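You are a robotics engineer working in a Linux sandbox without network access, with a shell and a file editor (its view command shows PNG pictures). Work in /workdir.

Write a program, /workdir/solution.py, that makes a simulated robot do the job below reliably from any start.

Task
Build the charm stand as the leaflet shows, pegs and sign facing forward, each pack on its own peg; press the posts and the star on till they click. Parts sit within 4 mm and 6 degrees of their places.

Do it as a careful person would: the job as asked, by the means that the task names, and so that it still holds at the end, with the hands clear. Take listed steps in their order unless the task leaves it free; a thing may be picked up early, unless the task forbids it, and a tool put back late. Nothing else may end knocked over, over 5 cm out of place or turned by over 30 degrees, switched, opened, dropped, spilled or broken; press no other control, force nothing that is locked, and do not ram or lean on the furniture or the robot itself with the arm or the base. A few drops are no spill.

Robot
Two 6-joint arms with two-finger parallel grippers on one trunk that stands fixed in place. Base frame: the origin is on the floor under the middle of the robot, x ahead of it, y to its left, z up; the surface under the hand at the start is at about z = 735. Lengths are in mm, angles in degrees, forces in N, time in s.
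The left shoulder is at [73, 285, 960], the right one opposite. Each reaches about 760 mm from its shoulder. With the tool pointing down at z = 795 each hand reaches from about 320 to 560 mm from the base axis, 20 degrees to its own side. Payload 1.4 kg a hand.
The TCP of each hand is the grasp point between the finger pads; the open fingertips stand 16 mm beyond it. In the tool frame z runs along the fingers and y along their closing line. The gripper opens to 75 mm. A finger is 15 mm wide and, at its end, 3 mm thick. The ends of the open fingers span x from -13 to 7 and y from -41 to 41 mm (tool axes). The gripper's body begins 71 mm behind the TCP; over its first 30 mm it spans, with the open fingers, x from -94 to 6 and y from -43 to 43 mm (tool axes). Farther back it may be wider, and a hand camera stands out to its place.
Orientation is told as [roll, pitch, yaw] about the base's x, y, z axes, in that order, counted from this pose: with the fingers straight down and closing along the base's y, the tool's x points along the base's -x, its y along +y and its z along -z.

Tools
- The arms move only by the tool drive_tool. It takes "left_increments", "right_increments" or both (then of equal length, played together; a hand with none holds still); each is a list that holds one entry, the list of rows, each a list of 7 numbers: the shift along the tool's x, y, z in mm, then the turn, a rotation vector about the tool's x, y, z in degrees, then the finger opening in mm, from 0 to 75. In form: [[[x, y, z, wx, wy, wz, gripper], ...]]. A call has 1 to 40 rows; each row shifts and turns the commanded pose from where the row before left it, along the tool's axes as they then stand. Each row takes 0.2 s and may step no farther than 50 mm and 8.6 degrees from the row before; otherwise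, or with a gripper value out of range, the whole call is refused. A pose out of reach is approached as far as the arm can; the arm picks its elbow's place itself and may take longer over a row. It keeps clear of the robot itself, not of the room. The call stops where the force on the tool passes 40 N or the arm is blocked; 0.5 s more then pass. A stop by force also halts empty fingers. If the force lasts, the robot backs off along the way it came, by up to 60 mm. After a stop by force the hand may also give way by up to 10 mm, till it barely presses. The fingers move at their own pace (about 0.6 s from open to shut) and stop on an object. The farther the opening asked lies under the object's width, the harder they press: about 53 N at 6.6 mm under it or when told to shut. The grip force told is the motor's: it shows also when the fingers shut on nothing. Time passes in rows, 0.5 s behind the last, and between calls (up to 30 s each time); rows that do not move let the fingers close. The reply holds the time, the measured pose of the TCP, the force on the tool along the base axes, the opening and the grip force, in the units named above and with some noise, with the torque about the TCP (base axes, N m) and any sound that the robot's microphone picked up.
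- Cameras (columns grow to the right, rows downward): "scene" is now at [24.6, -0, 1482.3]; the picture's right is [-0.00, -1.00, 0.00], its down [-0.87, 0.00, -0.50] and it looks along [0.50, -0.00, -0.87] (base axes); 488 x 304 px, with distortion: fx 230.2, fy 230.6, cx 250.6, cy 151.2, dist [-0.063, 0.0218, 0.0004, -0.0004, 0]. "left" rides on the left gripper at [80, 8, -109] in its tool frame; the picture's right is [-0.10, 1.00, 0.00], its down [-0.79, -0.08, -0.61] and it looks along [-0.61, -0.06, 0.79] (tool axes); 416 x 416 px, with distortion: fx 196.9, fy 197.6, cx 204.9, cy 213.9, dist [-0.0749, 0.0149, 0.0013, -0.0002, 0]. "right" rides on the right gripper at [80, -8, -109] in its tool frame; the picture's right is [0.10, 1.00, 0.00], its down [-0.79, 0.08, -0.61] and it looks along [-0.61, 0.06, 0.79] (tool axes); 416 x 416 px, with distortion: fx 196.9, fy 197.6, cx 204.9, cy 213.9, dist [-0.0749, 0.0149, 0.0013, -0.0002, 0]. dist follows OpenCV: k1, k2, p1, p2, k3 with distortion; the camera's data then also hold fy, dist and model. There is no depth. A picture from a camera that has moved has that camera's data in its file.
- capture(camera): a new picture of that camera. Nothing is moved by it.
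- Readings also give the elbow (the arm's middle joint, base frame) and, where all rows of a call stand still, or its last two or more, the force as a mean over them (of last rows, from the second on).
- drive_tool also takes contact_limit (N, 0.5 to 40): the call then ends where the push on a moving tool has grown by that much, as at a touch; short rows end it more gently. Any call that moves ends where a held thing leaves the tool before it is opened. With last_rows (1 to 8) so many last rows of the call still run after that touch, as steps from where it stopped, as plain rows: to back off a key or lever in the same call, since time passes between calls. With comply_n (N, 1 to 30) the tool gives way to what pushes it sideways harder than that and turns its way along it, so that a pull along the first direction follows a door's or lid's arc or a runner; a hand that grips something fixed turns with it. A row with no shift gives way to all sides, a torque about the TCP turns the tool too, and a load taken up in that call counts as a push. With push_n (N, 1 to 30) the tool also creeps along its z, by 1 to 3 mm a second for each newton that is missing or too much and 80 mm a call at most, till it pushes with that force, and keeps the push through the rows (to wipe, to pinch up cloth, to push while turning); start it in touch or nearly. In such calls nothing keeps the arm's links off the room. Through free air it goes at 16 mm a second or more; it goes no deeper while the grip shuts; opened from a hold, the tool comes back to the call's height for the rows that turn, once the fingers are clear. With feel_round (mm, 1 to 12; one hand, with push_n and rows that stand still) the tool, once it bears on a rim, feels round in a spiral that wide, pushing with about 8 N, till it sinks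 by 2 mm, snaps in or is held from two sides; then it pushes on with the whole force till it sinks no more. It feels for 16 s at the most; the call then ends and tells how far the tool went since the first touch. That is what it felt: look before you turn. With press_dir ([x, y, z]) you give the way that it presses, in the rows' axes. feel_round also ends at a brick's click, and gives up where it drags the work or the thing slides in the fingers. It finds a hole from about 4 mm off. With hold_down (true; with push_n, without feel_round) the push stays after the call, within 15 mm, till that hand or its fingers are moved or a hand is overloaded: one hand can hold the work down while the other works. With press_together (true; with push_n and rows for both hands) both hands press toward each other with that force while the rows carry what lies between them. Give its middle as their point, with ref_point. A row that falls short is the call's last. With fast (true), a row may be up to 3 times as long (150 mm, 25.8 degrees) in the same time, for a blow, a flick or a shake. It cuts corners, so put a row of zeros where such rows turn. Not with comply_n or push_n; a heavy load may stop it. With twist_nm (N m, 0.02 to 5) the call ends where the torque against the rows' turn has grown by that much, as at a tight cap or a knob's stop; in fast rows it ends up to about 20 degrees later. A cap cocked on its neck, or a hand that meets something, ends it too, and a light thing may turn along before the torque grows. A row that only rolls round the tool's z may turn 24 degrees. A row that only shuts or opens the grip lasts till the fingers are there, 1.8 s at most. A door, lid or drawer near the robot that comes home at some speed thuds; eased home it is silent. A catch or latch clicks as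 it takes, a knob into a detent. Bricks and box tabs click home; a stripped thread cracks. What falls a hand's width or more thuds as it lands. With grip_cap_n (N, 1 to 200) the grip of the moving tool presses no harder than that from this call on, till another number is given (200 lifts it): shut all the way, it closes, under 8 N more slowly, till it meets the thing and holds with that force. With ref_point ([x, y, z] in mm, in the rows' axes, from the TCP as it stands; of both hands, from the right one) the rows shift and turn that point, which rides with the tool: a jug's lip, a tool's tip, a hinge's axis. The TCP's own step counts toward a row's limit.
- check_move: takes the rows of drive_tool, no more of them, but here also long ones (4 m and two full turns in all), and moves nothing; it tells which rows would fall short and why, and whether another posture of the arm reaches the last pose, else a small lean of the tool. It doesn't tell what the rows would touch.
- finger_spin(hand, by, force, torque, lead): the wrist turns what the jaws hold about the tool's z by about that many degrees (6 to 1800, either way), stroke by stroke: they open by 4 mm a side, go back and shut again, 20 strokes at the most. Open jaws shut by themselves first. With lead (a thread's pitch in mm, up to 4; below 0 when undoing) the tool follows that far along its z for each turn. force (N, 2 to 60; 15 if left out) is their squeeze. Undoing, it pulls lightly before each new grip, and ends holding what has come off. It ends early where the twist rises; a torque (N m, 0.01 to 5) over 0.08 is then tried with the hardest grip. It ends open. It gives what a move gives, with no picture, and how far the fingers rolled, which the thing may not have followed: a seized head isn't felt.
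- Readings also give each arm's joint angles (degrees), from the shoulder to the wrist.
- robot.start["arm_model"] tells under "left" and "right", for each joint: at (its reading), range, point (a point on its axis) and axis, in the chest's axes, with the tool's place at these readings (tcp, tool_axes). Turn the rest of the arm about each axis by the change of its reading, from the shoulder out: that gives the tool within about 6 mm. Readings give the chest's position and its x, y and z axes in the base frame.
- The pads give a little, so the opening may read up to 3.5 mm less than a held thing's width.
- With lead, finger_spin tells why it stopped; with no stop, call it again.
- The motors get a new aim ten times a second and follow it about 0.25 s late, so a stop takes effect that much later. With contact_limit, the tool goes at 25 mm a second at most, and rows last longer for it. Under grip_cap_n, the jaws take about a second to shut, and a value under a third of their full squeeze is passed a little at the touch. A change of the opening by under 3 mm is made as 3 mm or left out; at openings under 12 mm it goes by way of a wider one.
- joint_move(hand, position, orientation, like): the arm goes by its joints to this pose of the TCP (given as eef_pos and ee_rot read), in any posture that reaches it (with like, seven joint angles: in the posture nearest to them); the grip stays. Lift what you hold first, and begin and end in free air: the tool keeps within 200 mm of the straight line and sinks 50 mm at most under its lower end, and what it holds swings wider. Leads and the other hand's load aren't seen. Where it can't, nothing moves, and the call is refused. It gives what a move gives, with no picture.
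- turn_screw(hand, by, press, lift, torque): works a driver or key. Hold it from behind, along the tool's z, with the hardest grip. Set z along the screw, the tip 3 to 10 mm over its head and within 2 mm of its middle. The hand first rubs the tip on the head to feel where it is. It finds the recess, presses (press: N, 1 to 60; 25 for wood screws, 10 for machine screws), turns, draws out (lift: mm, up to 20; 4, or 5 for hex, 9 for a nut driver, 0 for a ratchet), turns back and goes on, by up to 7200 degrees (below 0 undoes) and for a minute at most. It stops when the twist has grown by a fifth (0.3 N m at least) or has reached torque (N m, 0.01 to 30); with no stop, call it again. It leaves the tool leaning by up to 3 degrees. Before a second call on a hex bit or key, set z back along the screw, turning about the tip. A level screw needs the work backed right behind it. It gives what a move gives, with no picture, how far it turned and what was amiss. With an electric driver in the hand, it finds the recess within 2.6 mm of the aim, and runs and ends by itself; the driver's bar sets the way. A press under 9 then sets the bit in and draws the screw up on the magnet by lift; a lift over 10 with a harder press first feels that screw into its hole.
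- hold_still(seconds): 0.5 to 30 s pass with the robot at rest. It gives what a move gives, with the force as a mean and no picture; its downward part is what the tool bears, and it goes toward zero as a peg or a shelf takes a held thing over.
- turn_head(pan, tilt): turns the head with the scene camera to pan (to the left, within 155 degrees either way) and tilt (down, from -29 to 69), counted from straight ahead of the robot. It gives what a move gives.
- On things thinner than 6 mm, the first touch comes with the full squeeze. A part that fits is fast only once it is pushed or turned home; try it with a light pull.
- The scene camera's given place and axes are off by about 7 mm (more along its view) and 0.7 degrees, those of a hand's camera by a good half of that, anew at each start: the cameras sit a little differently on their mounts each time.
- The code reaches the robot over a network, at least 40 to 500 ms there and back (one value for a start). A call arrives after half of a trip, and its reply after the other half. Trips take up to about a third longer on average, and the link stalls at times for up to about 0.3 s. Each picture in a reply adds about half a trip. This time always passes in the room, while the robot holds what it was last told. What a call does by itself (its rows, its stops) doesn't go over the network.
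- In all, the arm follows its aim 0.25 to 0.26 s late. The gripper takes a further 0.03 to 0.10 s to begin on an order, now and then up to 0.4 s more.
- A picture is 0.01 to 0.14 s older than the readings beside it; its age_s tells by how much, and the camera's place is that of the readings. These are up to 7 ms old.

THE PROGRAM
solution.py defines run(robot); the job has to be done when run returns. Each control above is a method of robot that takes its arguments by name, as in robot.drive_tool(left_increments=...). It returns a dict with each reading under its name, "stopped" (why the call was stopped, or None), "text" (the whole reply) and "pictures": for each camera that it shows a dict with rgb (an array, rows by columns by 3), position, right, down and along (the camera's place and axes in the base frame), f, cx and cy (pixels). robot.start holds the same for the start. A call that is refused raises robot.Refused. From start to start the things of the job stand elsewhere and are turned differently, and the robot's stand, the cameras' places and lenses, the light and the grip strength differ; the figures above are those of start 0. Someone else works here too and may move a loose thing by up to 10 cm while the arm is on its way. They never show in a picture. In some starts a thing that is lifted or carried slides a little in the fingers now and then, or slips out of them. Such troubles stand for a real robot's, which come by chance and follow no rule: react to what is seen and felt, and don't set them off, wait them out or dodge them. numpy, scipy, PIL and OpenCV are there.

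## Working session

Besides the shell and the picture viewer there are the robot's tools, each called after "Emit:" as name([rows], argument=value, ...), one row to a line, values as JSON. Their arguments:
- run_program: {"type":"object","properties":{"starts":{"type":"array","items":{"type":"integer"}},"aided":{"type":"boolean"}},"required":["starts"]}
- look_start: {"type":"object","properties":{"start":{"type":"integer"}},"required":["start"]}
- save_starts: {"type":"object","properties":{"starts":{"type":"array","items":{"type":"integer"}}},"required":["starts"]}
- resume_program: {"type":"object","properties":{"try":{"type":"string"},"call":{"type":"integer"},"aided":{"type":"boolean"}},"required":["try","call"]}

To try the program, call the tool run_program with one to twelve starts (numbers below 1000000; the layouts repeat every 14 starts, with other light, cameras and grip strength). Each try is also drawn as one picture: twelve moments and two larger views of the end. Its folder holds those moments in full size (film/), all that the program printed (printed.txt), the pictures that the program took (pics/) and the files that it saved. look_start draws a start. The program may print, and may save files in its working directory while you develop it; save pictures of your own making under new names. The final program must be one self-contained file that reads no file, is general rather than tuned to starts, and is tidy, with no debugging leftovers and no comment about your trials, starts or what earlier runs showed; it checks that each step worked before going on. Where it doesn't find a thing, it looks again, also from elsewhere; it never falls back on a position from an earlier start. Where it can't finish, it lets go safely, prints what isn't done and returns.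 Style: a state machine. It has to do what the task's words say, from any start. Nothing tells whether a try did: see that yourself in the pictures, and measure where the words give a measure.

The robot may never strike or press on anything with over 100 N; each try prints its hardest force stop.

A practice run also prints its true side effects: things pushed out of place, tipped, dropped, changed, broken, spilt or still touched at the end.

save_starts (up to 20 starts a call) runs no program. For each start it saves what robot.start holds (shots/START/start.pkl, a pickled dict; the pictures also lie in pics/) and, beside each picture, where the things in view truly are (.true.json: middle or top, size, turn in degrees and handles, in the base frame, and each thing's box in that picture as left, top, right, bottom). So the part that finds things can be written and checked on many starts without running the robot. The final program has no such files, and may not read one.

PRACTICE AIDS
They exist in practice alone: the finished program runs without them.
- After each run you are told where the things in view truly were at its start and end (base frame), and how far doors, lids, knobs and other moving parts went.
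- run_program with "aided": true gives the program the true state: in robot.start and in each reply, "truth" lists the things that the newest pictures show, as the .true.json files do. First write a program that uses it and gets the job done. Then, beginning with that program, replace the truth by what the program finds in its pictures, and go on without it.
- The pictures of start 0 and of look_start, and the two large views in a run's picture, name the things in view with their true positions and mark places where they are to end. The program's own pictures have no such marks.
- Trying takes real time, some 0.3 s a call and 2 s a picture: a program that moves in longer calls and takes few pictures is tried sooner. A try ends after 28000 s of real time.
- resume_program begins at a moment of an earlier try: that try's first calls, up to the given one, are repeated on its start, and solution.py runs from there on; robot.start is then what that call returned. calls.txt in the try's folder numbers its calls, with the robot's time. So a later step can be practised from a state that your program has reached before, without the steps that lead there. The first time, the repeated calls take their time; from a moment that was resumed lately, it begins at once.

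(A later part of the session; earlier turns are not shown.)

```bash
cd /workdir && cat src/f_job.py | sed -n 330,630p
```

```text
    def plan(self):
        """Picks the next move: a part to its seat if that can be done, else one that makes it possible."""
        index = next((index for index, step in enumerate(STEPS) if not set(step) <= set(self.built)), None)
        if index is None:
            return self.review
        self.moves += 1
        if self.foot.local is None or self.moves > MOST_MOVES or self.setbacks >= MOST_SETBACKS:
            return self.finish
        seats = [seat for seat in STEPS[index] if seat not in self.built]
        pairs = [(seat, part) for seat in (seats[:1] if seats[0].kind == 'post' else seats)
                 for part in self.belief.known() if part.loose and takes(seat, part)]

        def cost(move):
            urgent = move.seat and (move.part.carrier or last_step(move.part) > index and self.shut_in(move.part))
            return move.take.cost + move.leave.cost - 10 * bool(urgent)

        for moves in (self.rescues, self.seatings, self.relays, self.clearings):
            self.move = min(filter(None, moves(pairs, index)), key=cost, default=None)
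            if self.move:
                note('move', self.move.part, self.move.seat, self.move.take, self.move.leave)  # dev
                return self.reach
        return self.finish

    # -- states: one move

    def reach(self):
        """Brings the hand before the part, and looks twice on the way whether it still stands as planned."""
        part, _, take, _ = self.move
        self.arm.asked = take.opening
        for short in (90, 0):
            self.go(take.hand, pose(take.back) @ self.belief.where(part) @ take.grip.tool, short)
            self.look(take.hand, self.slid(part, 4, 8))
            if self.hints:
                return self.choose
            distance, angle = apart(self.belief.where(part), take.at)
            if distance > 5 or angle > 6:
                return self.choose
        if not convincing(part.fit):
            self.hints[part] = self.belief.middle(part)
            raise Setback(f'the {part} does not show where it was')
        return self.grasp

    def grasp(self):
        part, _, take, _ = self.move
        belief, arm = self.belief, self.arm
        way, self.escape = self.spot_of(part).way, arm.tool
        arm.creep(belief.where(part) @ take.grip.tool, np.zeros(3), -unit(take.back), 1.0, 1.5)
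        arm.set_fingers(0, 20 if part.kind == 'pack' else 200)
        note('closed', arm.opening)  # dev
        if not take.grip.width - 4 < arm.opening < take.grip.width + 3:
            self.hints[part] = belief.middle(part)
            raise Setback(f'the fingers missed the {part}')
        belief.hand_over(part, take.hand)
        belief.loosen(part, doubt_along(take.grip.tool, (0.7, 2, 0.7), (2, 1, 2)))
        belief.tie(part, take.hand, inv(take.grip.tool), (50, 0.7, 50), (1.5, 50, 1.5), take.grip.tool)
        self.escape = pose(way) @ arm.tool
        arm.shift(way[2] * Z)
        if way[:2].any():
            arm.slide(self.escape)
        return self.carry

    def carry(self):
        """Takes the part to where its last straight way begins, and checks that the grip still suits the goal."""
        part, seat, take, leave = self.move
        self.escape = None
        self.go(take.hand, self.tool_for(self.way(part.kind) if seat else LIFT))
        self.escape = self.arm.tool
        self.belief.loosen(part, doubt_along(inv(part.local), (0.4, 0.2, 0.4), (0.3, 0.6, 0.3)))
        self.look_at_work()
        for planned, true in ((leave.grip.tool, inv(part.local)), (leave.at, self.target())):
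            distance, angle = apart(planned, true)
            if distance > 6 or angle > 4:
                return self.rethink
        return self.set_down if seat is None else self.hang if part.kind == 'pack' else self.fit_on

    def rethink(self):
        """Plans anew for the held part, with the grip as it truly is."""
        part, seat, take, _ = self.move
        take = take._replace(grip=take.grip._replace(tool=inv(part.local)))
        self.moves += 1
        leave = None
        if seat and self.moves < MOST_MOVES:
            spot = self.spot_for(seat, part)
            options = (self.planner.access(take.hand, part, take.grip, spot._replace(at=at)) for at in alike(part, spot.at))
            leave = min(filter(None, options), key=lambda access: access.cost, default=None)
        if leave is None:
            later = self.obstacles_at(last_step(part), part)
            plan = self.planner.put_aside(part, [take], self.planner.obstacles(part), later=later)
            if plan is None or self.moves > MOST_MOVES + 3:
                return self.abandon
            seat, leave = None, plan[1]
        self.move = Move(part, seat, take, leave)
        note('rethink', part, seat, leave)  # dev
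        return self.carry

    def line_up(self, offset, way, within):
        """Brings the held part along `way` to its goal, shifted by `offset`, till a picture agrees."""
        part = self.move.part
        joint = JOINTS[part.kind]
        for attempt in range(4):
            if attempt:
                self.arm.shift(-8 * way)
            self.arm.creep(self.tool_for(offset), place(part.local, joint.points.mean(0)), way, within / 2, joint.angle)
            self.look_at_work()
            miss = self.misfit() - offset
            aside = np.linalg.norm(miss - np.outer(miss @ way, way), axis=1).max()
            note('line_up', miss.ravel(), twist_between(self.target(), self.belief.where(part))[3:] / DEG)  # dev
            if aside < within * (1 + attempt / 4) and apart(self.target(), self.belief.where(part))[1] < 3:
                return
        raise Setback(f'the {part} does not line up')

    def lower(self, height, free, push, step):
        """Lowers the held part straight, till it is that high over its goal, clicks, or bears `push` more than `free`.

        Returns its height, less what the arm gives under the load.
        """
        arm = self.arm
        for _ in range(25):
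            over, load = self.misfit()[:, 2].mean(), arm.bearing - free
            note('lower', self.misfit().ravel(), load)  # dev
            if over < height + 0.5 or load > push or 'snap' in arm.heard:
                break
            arm.shift(-np.clip(over - height, 1.5, step) * Z)
        return over + max(load, 0) / STIFFNESS

    def fit_on(self):
        """Lowers a post, a rail, the sign or the star onto what it fits."""
        part, arm = self.move.part, self.arm
        depth = JOINTS[part.kind].depth
        self.line_up((depth + 3.5) * Z, -Z, 1.2)
        arm.heard, free = '', arm.bearing
        self.belief.loosen(self.foot, self.slid(self.foot, 1.5, 0.5)[self.foot])
        if self.lower(depth - 7 if part.kind in ('rail', 'sign') else 1, free, 8, 3) > depth - 3:
            raise Setback(f'the {part} does not go on')
        if part.kind in ('rail', 'sign'):
            self.look_at_work()
            if self.misfit()[:, 2].max() > depth - 3:
                raise Setback(f'one end of the {part} does not go on')
            self.lower(0.5, free, 6, 4)
        else:
            self.lower(-12, free, 28, 2)
            if 'snap' not in arm.heard:
                raise Setback(f'the {part} does not click')
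        if arm.bearing > free + 6:
            arm.shift((arm.bearing - free) / STIFFNESS * Z)
            note('eased', self.misfit().ravel(), arm.bearing - free)  # dev
        return self.let_go

    def hang(self):
        """Threads a pack onto its peg and lowers it."""
        part, seat, _, _ = self.move
        arm, depth = self.arm, JOINTS['pack'].depth
        peg = self.belief.where(self.built[Seat('rail', 'white', seat.tier, 0)])[:3, 0]
        hole = place(part.local, JOINTS['pack'].points[0])
        self.line_up(PACK_LIFT * Z - (depth + 5) * peg, peg, 1.4)
        stand = self.belief.where(self.foot)
        arm.creep(self.tool_for(PACK_LIFT * Z - 11 * peg), hole, peg, 1.2, 2.5, 5)
        self.belief.loosen(self.foot, self.slid(self.foot, 1.5, 0.5)[self.foot])
        self.look_at_work()
        note('threaded', self.misfit().ravel(), apart(stand, self.belief.where(self.foot)))  # dev
        if self.misfit()[0] @ peg < -depth + 5:
            raise Setback(f'the {part} is not on its peg')
        arm.creep(self.tool_for(2 * Z), place(part.local, JOINTS['pack'].points[0]), peg, 1.2, 2.5, 5)
        note('hung', self.misfit().ravel())  # dev
        return self.let_go

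    def set_down(self):
        part, arm = self.move.part, self.arm
        arm.creep(self.tool_for(4 * Z), part.local[:3, 3], -Z, 2.0, JOINTS[part.kind].angle + 0.3)
        arm.heard = ''
        self.lower(-0.5, arm.bearing, 4, 2)
        return self.let_go

    def let_go(self):
        part, seat, take, leave = self.move
        belief, arm = self.belief, self.arm
        at, goal = belief.where(part), seat and self.goal(seat)
        arm.set_fingers(leave.opening)
        belief.let_wander(take.hand, 0.7)
        if seat:
            belief.put(part, self.foot, inv(belief.where(self.foot)) @ goal, JOINTS[part.kind].play + spread(0.5, 0.3))
            belief.loosen(self.foot, self.slid(self.foot, 2, 0.7)[self.foot])
            for other in self.built.values():
                if other.kind in ('rail', 'pack') and other.seat.tier == seat.tier - (part.kind == 'post'):
                    belief.loosen(other, JOINTS[other.kind].play / 2)
        else:
            at = level(part.body, at, leave.at)
            belief.put(part, None, at, level_doubt(part, at, 2, 3))
            self.within_reach.add(part)
        self.escape = pose(leave.back) @ arm.tool
        arm.slide(self.escape, 2)
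        return self.check

    def check(self):
        """Looks whether the part sits where it was let go."""
        part, seat, take, _ = self.move
        self.escape = None
        self.look(take.hand, {part: spread(4, 5), **self.slid(self.foot, 10, 4)} if seat else self.slid(part, 5, 8))
        if seat and not convincing(part.fit):
            if self.view(take.hand, self.belief.middle(part), 35, -20 * SIDES[take.hand], 260):
                self.look(take.hand, {part: spread(8, 10), **self.slid(self.foot, 10, 4)})
            if not convincing(part.fit):
                self.lose(part)
        if seat and part.carrier is self.foot and self.sits(part, seat):
            part.seat = seat
            if part.kind == 'post':
                self.belief.tie(part, self.foot, seat_on_foot(seat), 0.15, 0.1)
        return self.choose

    def sits(self, part, seat):
        points = np.r_[JOINTS[part.kind].points, [part.body.centre]]
        miss = np.linalg.norm(place(part.local, points) - place(seat_on_foot(seat), points), axis=1).max()
        note('sits', part, miss, part.local[:3, 3] - seat_on_foot(seat)[:3, 3], twist_between(seat_on_foot(seat), part.local)[3:] / DEG)  # dev
        return miss < 3.7 and apart(part.local, seat_on_foot(seat))[1] < 5.5

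    # -- states: troubles and the end

    def recover(self):
        """Backs out after a setback, and goes on with what is in the hand or looks over the table."""
        self.setbacks += 1
        if self.move is None:
            return self.survey if self.setbacks < MOST_SETBACKS else self.finish
        (part, seat, take, leave), arm = self.move, self.arm
        escape, self.escape = self.escape, None
        self.tries += 1
        if part.carrier == take.hand and arm.opening < take.grip.width - 4.5:
            self.lose(part)
        holding = part.carrier == take.hand
        self.planner.failures.append((take.hand, (leave if holding else take).at @ take.grip.tool))
        if not holding:
            arm.set_fingers(take.opening)
        if escape is not None:
            arm.slide(escape)
        if not holding:
            self.move, self.tries = None, 0
            return self.survey if self.setbacks < MOST_SETBACKS else self.finish
        if arm.adrift:
            arm.anchor()
        if self.tries > 4:
            return self.abandon
        if self.tries > 2 or self.setbacks >= MOST_SETBACKS:
            self.move = Move(part, None, take, leave)
        self.look_at_work()
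        return self.rethink

    def abandon(self):
        """Lowers what the hand holds, where it is, till it touches, and lets go."""
        part, arm = self.move.part, self.arm
        start, free = arm.tool, arm.bearing
        for _ in range(50):
            lowest = place(self.belief.where(part), part.body.rims)[:, 2].min() - TABLE
            if arm.bearing > free + 7 or min(lowest, self.planner.headroom(arm.hand, arm.tool) - 3) < 1:
                break
            arm.shift(-np.clip(lowest / 3, 2, 6) * Z)
        self.lose(part)
        arm.set_fingers(arm.opening + 16)
        arm.slide(start)
        return self.choose if self.setbacks < MOST_SETBACKS else self.finish

    def review(self):
        """Looks at the finished stand from the front; a part that is off its seat is put on again."""
        middle = place(self.belief.where(self.foot), (0, 0, 110))
        for hand, side in SIDES.items():
            if self.view(hand, middle, 35, -25 * side, 300):
                self.look(hand, {**{part: spread(3, 4) for part in self.built.values()}, **self.slid(self.foot, 10, 4)})
                break
        for seat, part in self.built.items():
            if not self.sits(part, seat) and part.kind == 'pack':
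                part.seat = None
        return self.finish if len(self.built) == len(SEATS) else self.choose

    def finish(self):
        self.move = None
        for hand in SIDES:
            self.park(hand)

    def run(self):
        state = self.begin
        while state and self.setbacks < MOST_SETBACKS + 5:
            try:
                note('STATE', state.__name__)  # dev
                state = state()
            except (Setback, self.robot.Refused) as setback:
                print(f'Setback: {setback}.')
                note('SETBACK', setback)  # dev
                state = self.recover
        left = [describe(seat) for seat in SEATS if seat not in self.built or not self.sits(self.built[seat], seat)]
        print('Not done: ' + ', '.join(left) + '.' if left else 'The stand is built.')


def run(robot):
    robot = start_notes(robot)  # dev
    try:  # dev
        Job(robot).run()
    finally:  # dev
        end_notes()  # dev
```

```bash
cd /workdir && cat src/e_plan.py
```

```text
from d_motion import *  # dev


# ---------------------------------------------------------------- planning

Grip = namedtuple('Grip', 'tool width cost')
# A place where a part is taken or left, the way it comes by, and the foot's pose if it is pressed on there.
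Spot = namedtuple('Spot', 'at way obstacles footing', defaults=[None])
Access = namedtuple('Access', 'hand grip at back opening cost')


def grips_round(point, closing, width, best_pitch, cost=0.0, pad=(-3, 0, 5), lowest=None):
    """Grips that close along a level line through a point of a part, with the fingers from any side.

    With `lowest`, the fingers come from above and their tips end at that height.
    """
    grips = []
    pitches = np.arange(-180, 180, 7.5) if lowest is None else np.arange(-45, 76, 7.5)
    for y, pitch in itertools.product((closing, -closing), pitches):
        z = turns_about(y, [-pitch])[0] @ -Z
        tool = frame(np.cross(y, z), y, z, point) @ pose(-np.array(pad, float))
        if lowest is not None:
            tool[2, 3] += lowest - place(tool, [(6.5, 0, 16), (-3.8, 0, 16)])[:, 2].min()
        grips.append(Grip(tool, width, cost + min(abs(pitch - best_pitch), 60) / 30))
    return grips


GRIPS = {
    'post': [grip for closing in (X, Y) for grip in grips_round((0, 0, 42), closing, 22, 25)
             + grips_round((0, 0, 56), closing, 22, 25, 0.5) + grips_round((0, 0, 0), closing, 10, 25, 2, lowest=70)],
    'pack': grips_round((0, 0, 22), Y, 40, 35) + grips_round((0, 0, 32), Y, 40, 35, 0.5)
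            + grips_round((-2, 0, 34), Y, 40, 20, 1.2, (-1, 0, 10))
            + grips_round((0, 0, 31), X, 18, 20, 1) + grips_round((0, 0, 0), X, 2.6, 20, 2.5, lowest=47),
    'rail': [grip for y in (-33, 33) for grip in grips_round((0, y, 0), X, 22, 30, 0, (0, 0, 10), lowest=3)]
            + grips_round((0, 33, 7), X, 22, 180, 1, (0, 0, 12)),
    'sign': [grip for y, cost in ((0, 0), (-30, 1.5), (30, 1.5)) for grip in grips_round((0, y, 21), X, 20, 30, cost)]
            + [grip for closing in turns_about(Z, np.arange(0, 180, 30)) @ Y
               for grip in grips_round((0, 0, 0), closing, 5.4, 55, 3, (3.5, 0, 12), lowest=SIGN_TOP + 1.7)],
    'star': grips_round((0, 0, 0), X, 8, 30, 0, lowest=15) + grips_round((0, 0, 25), Y, 32.4, 30, 0.5),
}
SYMMETRIES = {'post': [pose(turn=angle * Z) for angle in (0, 90, 180, 270)]}
PARKED = {hand: pose((230, 480 * side, 970)) @ FINGERS_DOWN for hand, side in SIDES.items()}
LIFT = 30 * Z
KEEP_OUT = Body().block(circle(130), -250, 100).done()
OVER_ALL = POST_TOP + 12  # what travels this high passes over any loose part, seen or not


def alike(part, at):
    """The poses that look the same as this one."""
    return [at @ turn for turn in SYMMETRIES.get(part.kind, [np.eye(4)])]


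class Planner:
    """Finds grips, places to set a part down, and ways for the arms that touch nothing."""

    def __init__(self, belief):
        self.belief = belief
        self.failures = []

    def obstacles(self, *without):
        return [(part.body, self.belief.where(part)) for part in self.belief.known()
                if part not in without] + [(PLATFORM, np.eye(4))]

    def room(self, hand, tools):
        return joint_room(self.belief.joints_for(hand, tools, rough=True))

    def clearance(self, hand, tools, opening, obstacles, enough=15.0):
        """The least gap that the gripper and the forearm leave to the obstacles."""
        gripper = gripper_body(hand, opening)
        points = self.belief.posture(hand, self.belief.joints_for(hand, tools, rough=True)).points
        forearm = np.concatenate([np.linspace(points[:, 2], points[:, 3], 6), points[None, :, 4]]).reshape(-1, 3)
        least = enough
        for body, at in obstacles:
            least = min(gap(gripper, tools, body, at, least), body.distance(place(inv(at), forearm)).min() - 50)
            if least < 0:
                break
        return least

    @staticmethod
    def headroom(hand, tools):
        """The fingertips' height over the table, or that of the camera less a margin."""
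        corners = gripper_body(hand, 30).corners
        return np.minimum(place(tools, np.vstack(corners[:6]))[..., 2].min(-1),
                          place(tools, np.vstack(corners[6:]))[..., 2].min(-1) - 6) - TABLE

    def strain(self, hand, tools, footing=None):
        """A cost for tool poses near the arm's limits or like one that failed; infinite for those out of reach."""
        tools = np.reshape(tools, (-1, 4, 4))
        joints = self.belief.joints_for(hand, tools, rough=True)
        room = joint_room(joints)
        cost = np.maximum(12 - room, 0) / 5
        for failed in (tool for name, tool in self.failures if name == hand):
            cost += 1.5 * ((np.linalg.norm(tools[:, :3, 3] - failed[:3, 3], axis=1) < 25)
                           & ((tools[:, :3, :3] * failed[:3, :3]).sum((1, 2)) > 1 + 2 * np.cos(12 * DEG)))
        if footing is not None:
            # The soft wrist presses along the line from itself to the fingers; off the foot, that tips the stand.
            push = unit(tools[:, :3, 3] - self.belief.posture(hand, joints).points[:, 3])
            lands = place(inv(footing), tools[:, :3, 3] + push * (tools[:, 2:3, 3] - TABLE) / np.maximum(-push[:, 2:], 0.1))
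            cost += np.maximum(abs(lands[:, :2]) - (40, 120), 0).max(1) / 20 + 6 * (1 + push[:, 2])
        return np.where((room > 2) & (self.headroom(hand, tools) > 2), cost, np.inf)

    def access(self, hand, part, grip, spot):
        """How a grip on a part can be taken or given up at a spot; None if it can't."""
        tool = spot.at @ grip.tool
        carried = line(tool, pose(spot.way) @ tool, 15)
        strain = self.strain(hand, tool, spot.footing)[0]
        if np.isinf(strain) or self.room(hand, carried).min() < 1:
            return None
        loaded = self.clearance(hand, carried, grip.width, spot.obstacles)
        if loaded < 3:
            return None
        best = None
        for spare, (along, up) in itertools.product((20, 12, 8), ((40, 15), (0, 45), (45, 0))):
            back, opening = up * Z - along * tool[:3, 2], min(grip.width + spare, 75)
            empty = line(tool, pose(back) @ tool, 12)
            if self.room(hand, empty).min() < 1 or gap(gripper_body(hand, opening), empty, part.body, spot.at, 2) < 1:
                continue
            free = min(loaded, self.clearance(hand, empty, opening, spot.obstacles, loaded))
            cost = grip.cost + strain + max(10 - free, 0) / 3 + (20 - spare) ** 2 / 100
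            if free >= 2.5 and (best is None or cost < best.cost):
                best = Access(hand, grip, spot.at, back, opening, cost)
                if free >= min(loaded, 10):
                    break
        return best

    def candidates(self, part, spot):
        """The cost of each of a part's grips for each hand, judged by reach alone."""
        grips = GRIPS[part.kind]
        tools, costs = spot.at @ np.array([grip.tool for grip in grips]), np.array([grip.cost for grip in grips])
        return np.array([costs + self.strain(hand, tools, spot.footing) for hand in SIDES])

    def accesses(self, part, spots, most):
        """The best few ways to hold a part at any of these spots."""
        found = []
        for spot, hand, grip in cheapest(np.array([self.candidates(part, spot) for spot in spots]), 300):
            access = self.access(list(SIDES)[hand], part, GRIPS[part.kind][grip], spots[spot])
            if access and len(found := found + [access]) == most:
                break
        return sorted(found, key=lambda access: access.cost)

    def direct(self, part, start, goal):
        """The best pair of accesses that takes a part from one spot to another in one grip."""
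        goals = [goal._replace(at=at) for at in alike(part, goal.at)]
        costs = self.candidates(part, start) + np.array([self.candidates(part, spot) for spot in goals])
        best, least = None, np.inf
        for spot, hand, grip in cheapest(costs, 150):
            if costs[spot, hand, grip] >= least - 0.3:
                break
            hand, grip = list(SIDES)[hand], GRIPS[part.kind][grip]
            take = self.access(hand, part, grip, start)
            leave = take and self.access(hand, part, grip, goals[spot])
            if leave and take.cost + leave.cost < least:
                best, least = (take, leave), take.cost + leave.cost
        return best

    def free_places(self, part, obstacles, near):
        """Upright poses on the bare table, with a cost for being crowded or far off."""
        yaws = range(0, 360, 20) if part.kind == 'post' else range(-60, 61, 20)
        places = np.array([pose((x, y, TABLE), yaw * Z) for x in range(240, 620, 30) for y in range(-510, 511, 30)
                           for yaw in yaws])
        rims = part.body.rims[part.body.rims[:, 2] < 12]
        points = place(places, rims[::max(len(rims) // 40, 1)])
        room = np.full(len(places), 60.0)
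        for body, at in obstacles:
            close = body.distance(place(inv(at), places[:, :3, 3])) < part.body.radius + 60
            if close.any():
                room[close] = np.minimum(room[close], body.distance(place(inv(at), points[close])).min(1))
        cost = (60 - room) / 25 + np.linalg.norm(places[:, :3, 3] - near[:3, 3], axis=1) / 200
        return places[room > 18], cost[room > 18]

    def put_aside(self, part, takes, obstacles, onward=(), later=()):
        """One of `takes` and an access that sets the part down, where a grip of `onward` can take it again."""
        places, crowding = self.free_places(part, [*obstacles, *later], self.belief.where(part))
        if not takes or not len(places):
            return None
        first = np.array([take.cost + self.strain(take.hand, places @ take.grip.tool) for take in takes])
        second = np.array([end.cost + self.strain(end.hand, places @ end.grip.tool) for end in onward] or [0 * crowding])
        costs = first + second.min(0) + crowding
        best, least, again = None, np.inf, {}
        for take, index in cheapest(costs, 400):
            if costs[take, index] > least - 0.5:
                break
            if onward and index not in again:
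                options = (self.access(onward[i].hand, part, onward[i].grip, Spot(places[index], LIFT, later))
                           for i, in cheapest(second[:, index], 2))
                again[index] = next(filter(None, options), None)
            if onward and not again[index]:
                continue
            leave = self.access(takes[take].hand, part, takes[take].grip, Spot(places[index], LIFT, obstacles))
            if leave:
                cost = costs[take, index] + sum(one.cost - one.grip.cost for one in (leave, again.get(index)) if one) / 2
                if cost < least:
                    best, least = (takes[take], leave), cost
        return best

    def relay(self, part, start, goal, later):
        """A pair of accesses that sets a part down where another grip can take it on to its goal."""
        onward = self.accesses(part, [goal._replace(at=at) for at in alike(part, goal.at)], 6)
        return onward and self.put_aside(part, self.accesses(part, [start], 10), start.obstacles, onward, later)

    def route(self, hand, goal, opening):
        """Joint waypoints to a tool pose, lifted and drawn in as far as it takes to pass clear."""
        belief = self.belief
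        held = [part for part in belief.known() if part.carrier == hand]
        other = other_hand(hand)
        obstacles = self.obstacles(*held) + [(gripper_body(other, belief.opening[other]), belief.where(other))]

        def height(tools):
            return min([self.headroom(hand, tools).min()]
                       + [place(tools @ part.local, part.body.rims[::7])[..., 2].min() - TABLE for part in held])

        def free(tools):
            return min(self.clearance(hand, tools, opening, obstacles, 25), height(tools) + 8,
                       *(gap(part.body, tools @ part.local, body, at, 25) for part in held for body, at in obstacles))

        def detours(tool):
            """Joint paths out from a pose that are no tighter than the pose itself, with their lengths."""
            inward = unit(((60, 300 * SIDES[hand], 0) - tool[:3, 3]) * (1, 1, 0))
            ways = [(0, belief.joints_for(hand, tool))]
            for up, back in itertools.product((0, 30, 60, 100, 150, 220), (0, 50, 110)):
                tools = line(tool, pose(up * Z + back * inward) @ tool, 12)
                if up + back and self.room(hand, tools[1:]).min() > 1 and free(tools[1:]) > tightest:
                    ways.append((np.hypot(up, 1.5 * back), belief.joints_for(hand, tools)))
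            return ways

        def swept(first, last):
            return belief.posture(hand, refined(np.array([first, last]))).tool

        start = belief.where(hand)
        tightest = min(free(start[None]), free(goal[None]), 15) - 1.5
        outs, backs = detours(start), detours(goal)
        best, widest = None, 0
        for (_, out), (_, back) in sorted(itertools.product(outs, backs), key=lambda pair: pair[0][0] + pair[1][0]):
            tools = swept(out[-1], back[-1])
            away = np.minimum(*(np.linalg.norm((tools[:, :3, 3] - end[:3, 3])[:, :2], axis=1) for end in (start, goal))) > 35
            width = max(height(tools[away]) - OVER_ALL + 20, 8) if away.any() else 25
            if width > widest and away.any():
                width = min(width, free(tools[away]))
            if width > widest and (away.all() or free(tools[~away]) > tightest):
                best, widest = np.r_[out[1:], back[::-1]], width
                if width >= 20:
                    break
        for margin in (16, 8):
            if widest < margin - 3:
                found = self.ramble(*([path for _, path in ways] for ways in (outs, backs)),
                                    lambda first, last: free(swept(first, last)) > margin)
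                best, widest = (best, widest) if found is None else (found, margin)
        if widest < 4:
            raise Setback(f'no clear way for the {hand} arm')
        return best

    def ramble(self, outs, backs, clear):
        """Joins two sets of joint paths by growing them toward random postures; None if they don't meet."""
        ends = np.array([path[-1] for path in outs + backs])
        low, high = np.maximum(ends.min(0) - 15, JOINT_LOW + 4), np.minimum(ends.max(0) + 15, JOINT_HIGH - 4)
        for via in self.belief.random.uniform(low, high, (120, 6)):
            nearest = [min(paths, key=lambda path: np.linalg.norm(path[-1] - via)) for paths in (outs, backs)]
            reached = [clear(via, via) and clear(path[-1], via) for path in nearest]
            if all(reached):
                return np.r_[nearest[0][1:], [via], nearest[1][::-1]]
            for paths, path, grown in zip((outs, backs), nearest, reached):
                paths += [np.r_[path, [via]]] * bool(grown)
        return None


def cheapest(costs, most):
    """Indices of the lowest finite costs, in order."""
    order = np.argsort(costs, axis=None)[:most]
    return zip(*np.unravel_index(order[np.isfinite(costs.ravel()[order])], costs.shape))
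```

```bash
cd /workdir && cat src/c_belief.py
```

```text
from b_vision import *  # dev


# ---------------------------------------------------------------- belief

# Standard deviations of what makes an arm's true pose differ from its readings.
ARM_DOUBTS = {'offset': [0.5, 0.7, 1.3, 3.5, 1.5, 2.5],             # joint zeros
              'wander': [0.05, 0.05, 0.07, 0.15, 0.15, 0.15],       # what changes from posture to posture
              'flex': [0.01, 0.06, 0.08, 0.3, 1.0, 0.01],           # degrees per N m
              'slack': [0.25],                                      # roll, by the side that the weight pulls to
              'base': [14, 4, 4, 0.4 * DEG, 0.8 * DEG, 0.01 * DEG],
              'mount': [2.2, 2.2, 5, 0.25 * DEG, 0.25 * DEG, 0.25 * DEG]}
USUAL_FLEX = np.array([0, 0.08, 0.05, 0.45, 0, 0])
SCENE_DOUBTS = [5, 5, 9, 0.5 * DEG, 0.5 * DEG, 0.5 * DEG]


class Part:
    """A part and what it rides on: None for the table, a hand's name, or the foot."""

    def __init__(self, kind, colour):
        self.kind, self.colour, self.body = kind, colour, BODIES[kind]
        self.carrier, self.local = None, None
        self.fit = None
        self.misses = 0
        self.seat = None

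    def __str__(self):
        return f'{self.colour} pack' if self.kind == 'pack' else self.kind

    @property
    def loose(self):
        return self.seat is None and self.carrier not in SIDES and self.kind not in ('foot', 'leaflet')


class Belief:
    """Kalman filter over the arms' errors, the cameras' mounts and the parts' poses."""

    def __init__(self, parts):
        self.parts = parts
        doubts = {(hand, name): values for hand in SIDES for name, values in ARM_DOUBTS.items()}
        doubts['scene'] = SCENE_DOUBTS
        doubts.update({part: [1.0] * 6 for part in parts})
        ends = np.cumsum([len(values) for values in doubts.values()])
        self.slot = {key: slice(end - len(values), end) for (key, values), end in zip(doubts.items(), ends)}
        self.state = np.zeros(ends[-1])
        self.covariance = np.diag(np.concatenate(list(doubts.values())) ** 2)
        self.joints, self.opening, self.mats = {}, {}, {}
        self.random = np.random.default_rng(0)

    def __getitem__(self, key):
        return self.state[self.slot[key]]

    def known(self):
        return [part for part in self.parts if part.local is not None]

    def forget(self, part):
        part.carrier = part.local = part.seat = None

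    def whole(self, part):
        """A part with all that is built on it: their list, and the body of the rigid ones among them."""
        riders = [rider for rider in self.known() if rider.carrier is part]
        rigid = [rider for rider in riders if rider.seat and rider.kind != 'pack']
        return [part] + rigid, joined([(part.body, np.eye(4))] + [(r.body, r.local) for r in rigid]) if rigid else part.body

    # -- arms

    def bend(self, hand, joints):
        """True joint angles less their readings, with the weight's torques."""
        weight = forward(hand, joints).weight
        bend = self[hand, 'offset'] + self[hand, 'wander'] + weight * (USUAL_FLEX + self[hand, 'flex'])
        bend[:, 5] += self[hand, 'slack'] * np.tanh(weight[:, 5] / 0.05)
        return bend, weight

    def base(self, hand):
        shoulder = pose((60, 300 * SIDES[hand], 960))
        return twisted(shoulder, self[hand, 'base']) @ inv(shoulder)

    def posture(self, hand, joints):
        """Where the arm truly is at these readings."""
        true, base = forward(hand, joints + self.bend(hand, joints)[0]), self.base(hand)
        return Posture(base @ true.tool, place(base, true.points), true.axes @ base[:3, :3].T, true.weight)

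    def joints_for(self, hand, tools, rough=False):
        """The readings at which the tool truly has these poses."""
        true = inverse(hand, inv(self.base(hand)) @ tools)
        joints = true - self.bend(hand, self.joints[hand] if rough else true)[0]
        return joints if rough else true - self.bend(hand, joints)[0]

    def read(self, hand, joints, opening):
        moved = np.linalg.norm(joints - self.joints.get(hand, joints))
        self.joints[hand], self.opening[hand] = joints, opening
        if moved > 0.3:
            self.let_wander(hand, np.exp(-moved / 20))

    def let_wander(self, hand, kept):
        slot = self.slot[hand, 'wander']
        self.state[slot] *= kept
        self.covariance[slot] *= kept
        self.covariance[:, slot] *= kept
        self.covariance[slot, slot] += np.diag(np.square(ARM_DOUBTS['wander'])) * (1 - kept ** 2)

    # -- poses, each with its twist in the world per unit of the state

    def tool_slope(self, hand):
        joints = self.joints[hand]
        tool, points, axes, weight = (value[0] for value in self.posture(hand, joints))
        screws = np.c_[np.cross(points, axes), axes].T * DEG
        slope = np.zeros((6, len(self.state)))
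        slope[:, self.slot[hand, 'offset']] = slope[:, self.slot[hand, 'wander']] = screws
        slope[:, self.slot[hand, 'flex']] = screws * weight
        slope[:, self.slot[hand, 'slack']] = screws[:, 5:] * np.tanh(weight[5] / 0.05)
        slope[:, self.slot[hand, 'base']] = adjoint(pose((60, 300 * SIDES[hand], 960)))
        return tool, slope

    def slope(self, thing):
        if thing is None:
            return np.eye(4), np.zeros((6, len(self.state)))
        if thing in SIDES:
            return self.tool_slope(thing)
        carrier, slope = self.slope(thing.carrier)
        slope[:, self.slot[thing]] = adjoint(carrier @ thing.local)
        return carrier @ thing.local, slope

    def camera_slope(self, picture):
        hand = picture.camera
        carrier, slope = self.slope(hand if hand in SIDES else None)
        key, mount = ((hand, 'mount'), CAMERA_MOUNTS[hand]) if hand in SIDES else ('scene', picture.given)
        camera = twisted(carrier @ mount, self[key])
        slope[:, self.slot[key]] = adjoint(camera)
        return camera, slope

    def where(self, thing):
        if thing is None:
            return np.eye(4)
        if thing in SIDES:
            return self.posture(thing, self.joints[thing]).tool[0]
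        return self.where(thing.carrier) @ thing.local

    def middle(self, part):
        return place(self.where(part), part.body.centre)

    def relation(self, reference, thing):
        """One frame seen from another, its slope (a twist in its own axes) and its covariance."""
        slope = adjoint(inv(thing[0])) @ (thing[1] - reference[1])
        return inv(reference[0]) @ thing[0], slope, slope @ self.covariance @ slope.T + spread(0.02, 0.005)

    # -- updates

    def shift(self, change):
        self.state += change
        for part in self.known():
            part.local = twisted(part.local, self[part])
            self[part][:] = 0

    def observe(self, slope, misfit, deviations):
        cross = self.covariance @ slope.T
        gain = cross @ np.linalg.inv(slope @ cross + np.diag(np.square(deviations)))
        self.covariance -= gain @ cross.T
        self.covariance = (self.covariance + self.covariance.T) / 2
        self.shift(gain @ misfit)

    def put(self, part, carrier, local, covariance):
        """Starts a part's pose afresh."""
        slot = self.slot[part]
        part.carrier, part.local, part.misses = carrier, local, 0
        self.covariance[slot] = self.covariance[:, slot] = 0
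        self.covariance[slot, slot] = covariance

    def loosen(self, part, covariance):
        self.covariance[self.slot[part], self.slot[part]] += covariance

    def hand_over(self, part, carrier):
        """Lets a part ride on something else from where it is."""
        part.local, slope, _ = self.relation(self.slope(carrier), self.slope(part))
        part.carrier = carrier
        slot = self.slot[part]
        self.covariance[slot] = slope @ self.covariance
        self.covariance[:, slot] = self.covariance @ slope.T

    def tie(self, part, reference, local, shift, turn, axes=np.eye(4)):
        """Tells the filter that a part lies at `local` on `reference`, with these deviations along `axes`."""
        now, slope, _ = self.relation(self.slope(reference), self.slope(part))
        rows = adjoint(inv(axes))
        self.observe(rows @ slope, rows @ twist_between(now, local), np.diag(spread(shift, turn)) ** 0.5)

    # -- pictures

    def arm_screens(self, hand, camera):
        """What an arm hides from a camera."""
        true = self.posture(hand, self.joints[hand])
        own = np.linalg.norm(true.tool[0, :3, 3] - camera[:3, 3]) < 160
        planes = screens(gripper_body(hand, self.opening[hand]), inv(camera) @ true.tool[0], 1.2 if own else 12)
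        if own:
            return planes[:8]
        links = Body()
        for a, b in zip(true.points[0, :4], true.points[0, 1:5]):
            z = unit(b - a)
            x = unit(np.cross(z, (0.1, 1, 0.1)))
            links.block(circle(60, 8), -45, np.linalg.norm(b - a) + 45, frame(x, np.cross(z, x), z, a))
        return np.r_[planes, np.array(links.pieces) @ camera]

    def prepare(self, data, camera_name):
        picture = Picture(data)
        picture.camera = camera_name
        camera = self.camera_slope(picture)[0]
        picture.arms = {hand: self.arm_screens(hand, camera) for hand in SIDES}
        if camera_name not in self.mats:
            grid = np.array(list(itertools.product(range(240, 620, 12), range(-480, 400, 12), [TABLE])))
            points = place(inv(camera), grid)
            points = points[picture.shows(points)]
            pixels = picture.project(points[~hidden(points, self.others(picture, []))]).astype(int)
            self.mats[camera_name] = np.median(picture.chroma[pixels[:, 1], pixels[:, 0]], 0)
        picture.mat = self.mats[camera_name]
        return picture

    def others(self, picture, without, body=None, near=None):
        """All that may hide a body that is seen at `near`: the arms and the other parts."""
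        camera = inv(self.camera_slope(picture)[0])
        planes = list(picture.arms.values())
        for other in self.known():
            seen = camera @ self.where(other)
            if other not in without and (body is None or self.in_line(seen, other.body, near, body)):
                planes.append(screens(other.body, seen, -0.15))
        return np.concatenate(planes)

    @staticmethod
    def in_line(seen, body, other_seen, other_body):
        a, b = place(seen, body.centre), place(other_seen, other_body.centre)
        width = sum(np.arcsin(min((r + 15) / np.linalg.norm(c), 1)) for r, c in ((body.radius, a), (other_body.radius, b)))
        return np.arccos(np.clip(unit(a) @ unit(b), -1, 1)) < width

    def absorb(self, relate, fit):
        """Takes in a fit that was made with the prior that `relate` gives."""
        _, slope, prior = relate()
        gain = self.covariance @ slope.T @ np.linalg.inv(prior)
        self.covariance -= gain @ (prior - fit.covariance) @ gain.T
        self.covariance = (self.covariance + self.covariance.T) / 2
        for _ in range(2):
            self.shift(gain @ twist_between(relate()[0], fit.pose))

    def absorb_found(self, picture, part, fit):
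        """Binds a part that `find` has found to the camera that saw it."""
        seen, slope, _ = self.relation(self.camera_slope(picture), self.slope(part))
        flat = adjoint(inv(pose(self.middle(part))) @ self.where(part))[:2]
        self.observe(flat @ slope, flat @ twist_between(seen, fit.pose), [1.5, 1.5])

    def fit_fingers(self, picture):
        """Finds how the camera sits on its hand, from the outline of the empty fingers."""
        hand = picture.camera

        def relate():
            return self.relation(self.camera_slope(picture), self.slope(hand))

        seen, _, prior = relate()
        fit = fit_body(picture, gripper_body(hand, self.opening[hand]), None, seen, prior, [], self.random)
        if fit is not None and fit.edges > 0.5:
            self.absorb(relate, fit)
            picture.arms[hand] = self.arm_screens(hand, self.camera_slope(picture)[0])
        return fit

    def track(self, picture, part, jump=None):
        """Follows a part in a picture. With `jump`, it may have moved by that much since it was last seen."""
        def relate():
            return self.relation(self.camera_slope(picture), self.slope(part))

        seen, _, prior = relate()
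        members, body = self.whole(part) if jump is not None else ([part], part.body)
        if not picture.shows(place(seen, body.rims[::5])).any():
            return None
        others = self.others(picture, members, body, seen)
        fit = fit_body(picture, body, part.colour, seen, prior, others, self.random)
        if jump is None and part.loose and fit is not None and fit.share > 0.5 and fit.edges < 0.72:
            jump = level_doubt(part, self.where(part), 5, 18)
        if jump is not None:
            wide = fit_body(picture, body, part.colour, seen, prior + jump, others, self.random)
            if convincing(wide):
                moved = twist_between(seen, wide.pose)
                odd = moved @ np.linalg.solve(prior + wide.covariance, moved) > 22
                if not convincing(fit) or (odd and wide.edges > fit.edges + 0.02):
                    note('   jump', part, moved[:3], moved[3:] / DEG, fit and fit.edges, wide.edges)  # dev
                    self.loosen(part, jump)
                    fit = wide
        if convincing(fit) and fit.share > 0.12:
            self.absorb(relate, fit)
            part.misses = 0
            if len(members) > 1:
                self.loosen(part, level_doubt(part, self.where(part), 0.5, 0.2))
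                self.track(picture, part)
        elif fit is not None and fit.share > 0.6:
            part.misses += 1
        return fit

    def track_all(self, picture, jumps):
        """Follows every part in view: the stand first, then the large and near ones."""
        eye = self.camera_slope(picture)[0][:3, 3]

        def prominence(part):
            size = part.body.radius / np.linalg.norm(self.middle(part) - eye)
            return part.kind == 'foot', part not in jumps, size

        for part in sorted(self.known(), key=prominence, reverse=True):
            part.fit = None if part.kind == 'leaflet' else self.track(picture, part, jumps.get(part))

    def find(self, picture, part, rests, inside):
        """Looks for a part wherever `inside` allows; returns the best fit and its pose in the world."""
        camera = self.camera_slope(picture)[0]
        members, body = self.whole(part)
        rest = [other for other in self.known() if part not in (other, other.carrier)]
        taken = np.zeros(picture.size[::-1], np.uint8)
        for other in rest:
            for corners in other.body.corners:
                points = place(inv(camera) @ self.where(other), corners)
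                if points[:, 2].min() > 10:
                    cv2.fillConvexPoly(taken, cv2.convexHull(np.int32(picture.project(points).round())), 1)

        def open_to_view(points):
            keep = inside(points)
            keep[keep] = ~hidden(place(inv(camera), points[keep]), np.concatenate(list(picture.arms.values())))
            return keep

        def worth(fit):
            return merit(fit) - (0.25 * (1 - fit.share) if fit else 0)

        best = None, None
        for rough in rough_places(picture, camera, body, part.colour, rests, taken > 0, open_to_view):
            if part.kind != 'leaflet' and any(overlap(body, rough, other.body, self.where(other)) > 6 for other in rest):
                continue
            seen = inv(camera) @ rough
            others = self.others(picture, set(self.parts) - set(rest), body, seen)
            fit = fit_body(picture, body, part.colour, seen, level_doubt(part, rough, 3, 6, 1.5), others, self.random)
            if fit is not None and fit.share > 0.35 and worth(fit) > worth(best[0]):
                best = fit, level(part.body, camera @ fit.pose, rough)
        return best


def doubt_along(axes, shift, turn):
    """Covariance of a twist from its deviations along and about other axes."""
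    return adjoint(axes) @ spread(shift, turn) @ adjoint(axes).T


def level_doubt(part, at, shift, turn, height=0.1):
    """Covariance of a twist of a part that slides and turns on the table."""
    return doubt_along(inv(at) @ pose(place(at, part.body.centre)), (shift, shift, height), (0.05, 0.05, turn))


def level(body, at, rest):
    """The pose `rest`, slid and turned on the table to agree with `at`."""
    centre, wanted = place(rest, body.centre), place(at, body.centre)
    return pose((*wanted[:2], centre[2]), yaw_of(at @ inv(rest)) * Z) @ pose(-centre) @ rest


def gap(body, poses, other, other_pose, beyond=40.0):
    """The least distance between a body, at any of its poses, and another body; `beyond` at the most."""
    relative = inv(other_pose) @ np.reshape(poses, (-1, 4, 4))
    relative = relative[other.distance(place(relative, body.centre)) < body.radius + beyond]
    least = beyond
    for a, b, poses in ((body, other, relative), (other, body, inv(relative))):
        points = place(poses, a.rims).reshape(-1, 3)
        points = points[((points > b.rims.min(0) - least) & (points < b.rims.max(0) + least)).all(1)]
        if len(points):
            least = min(least, b.distance(points).min())
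    return least


def overlap(body, at, other, other_pose):
    """How deep two bodies would stand in each other."""
    inner = other.distance(place(inv(other_pose) @ at, body.spots)).min()
    return -min(gap(body, at, other, other_pose, 0), inner)
```

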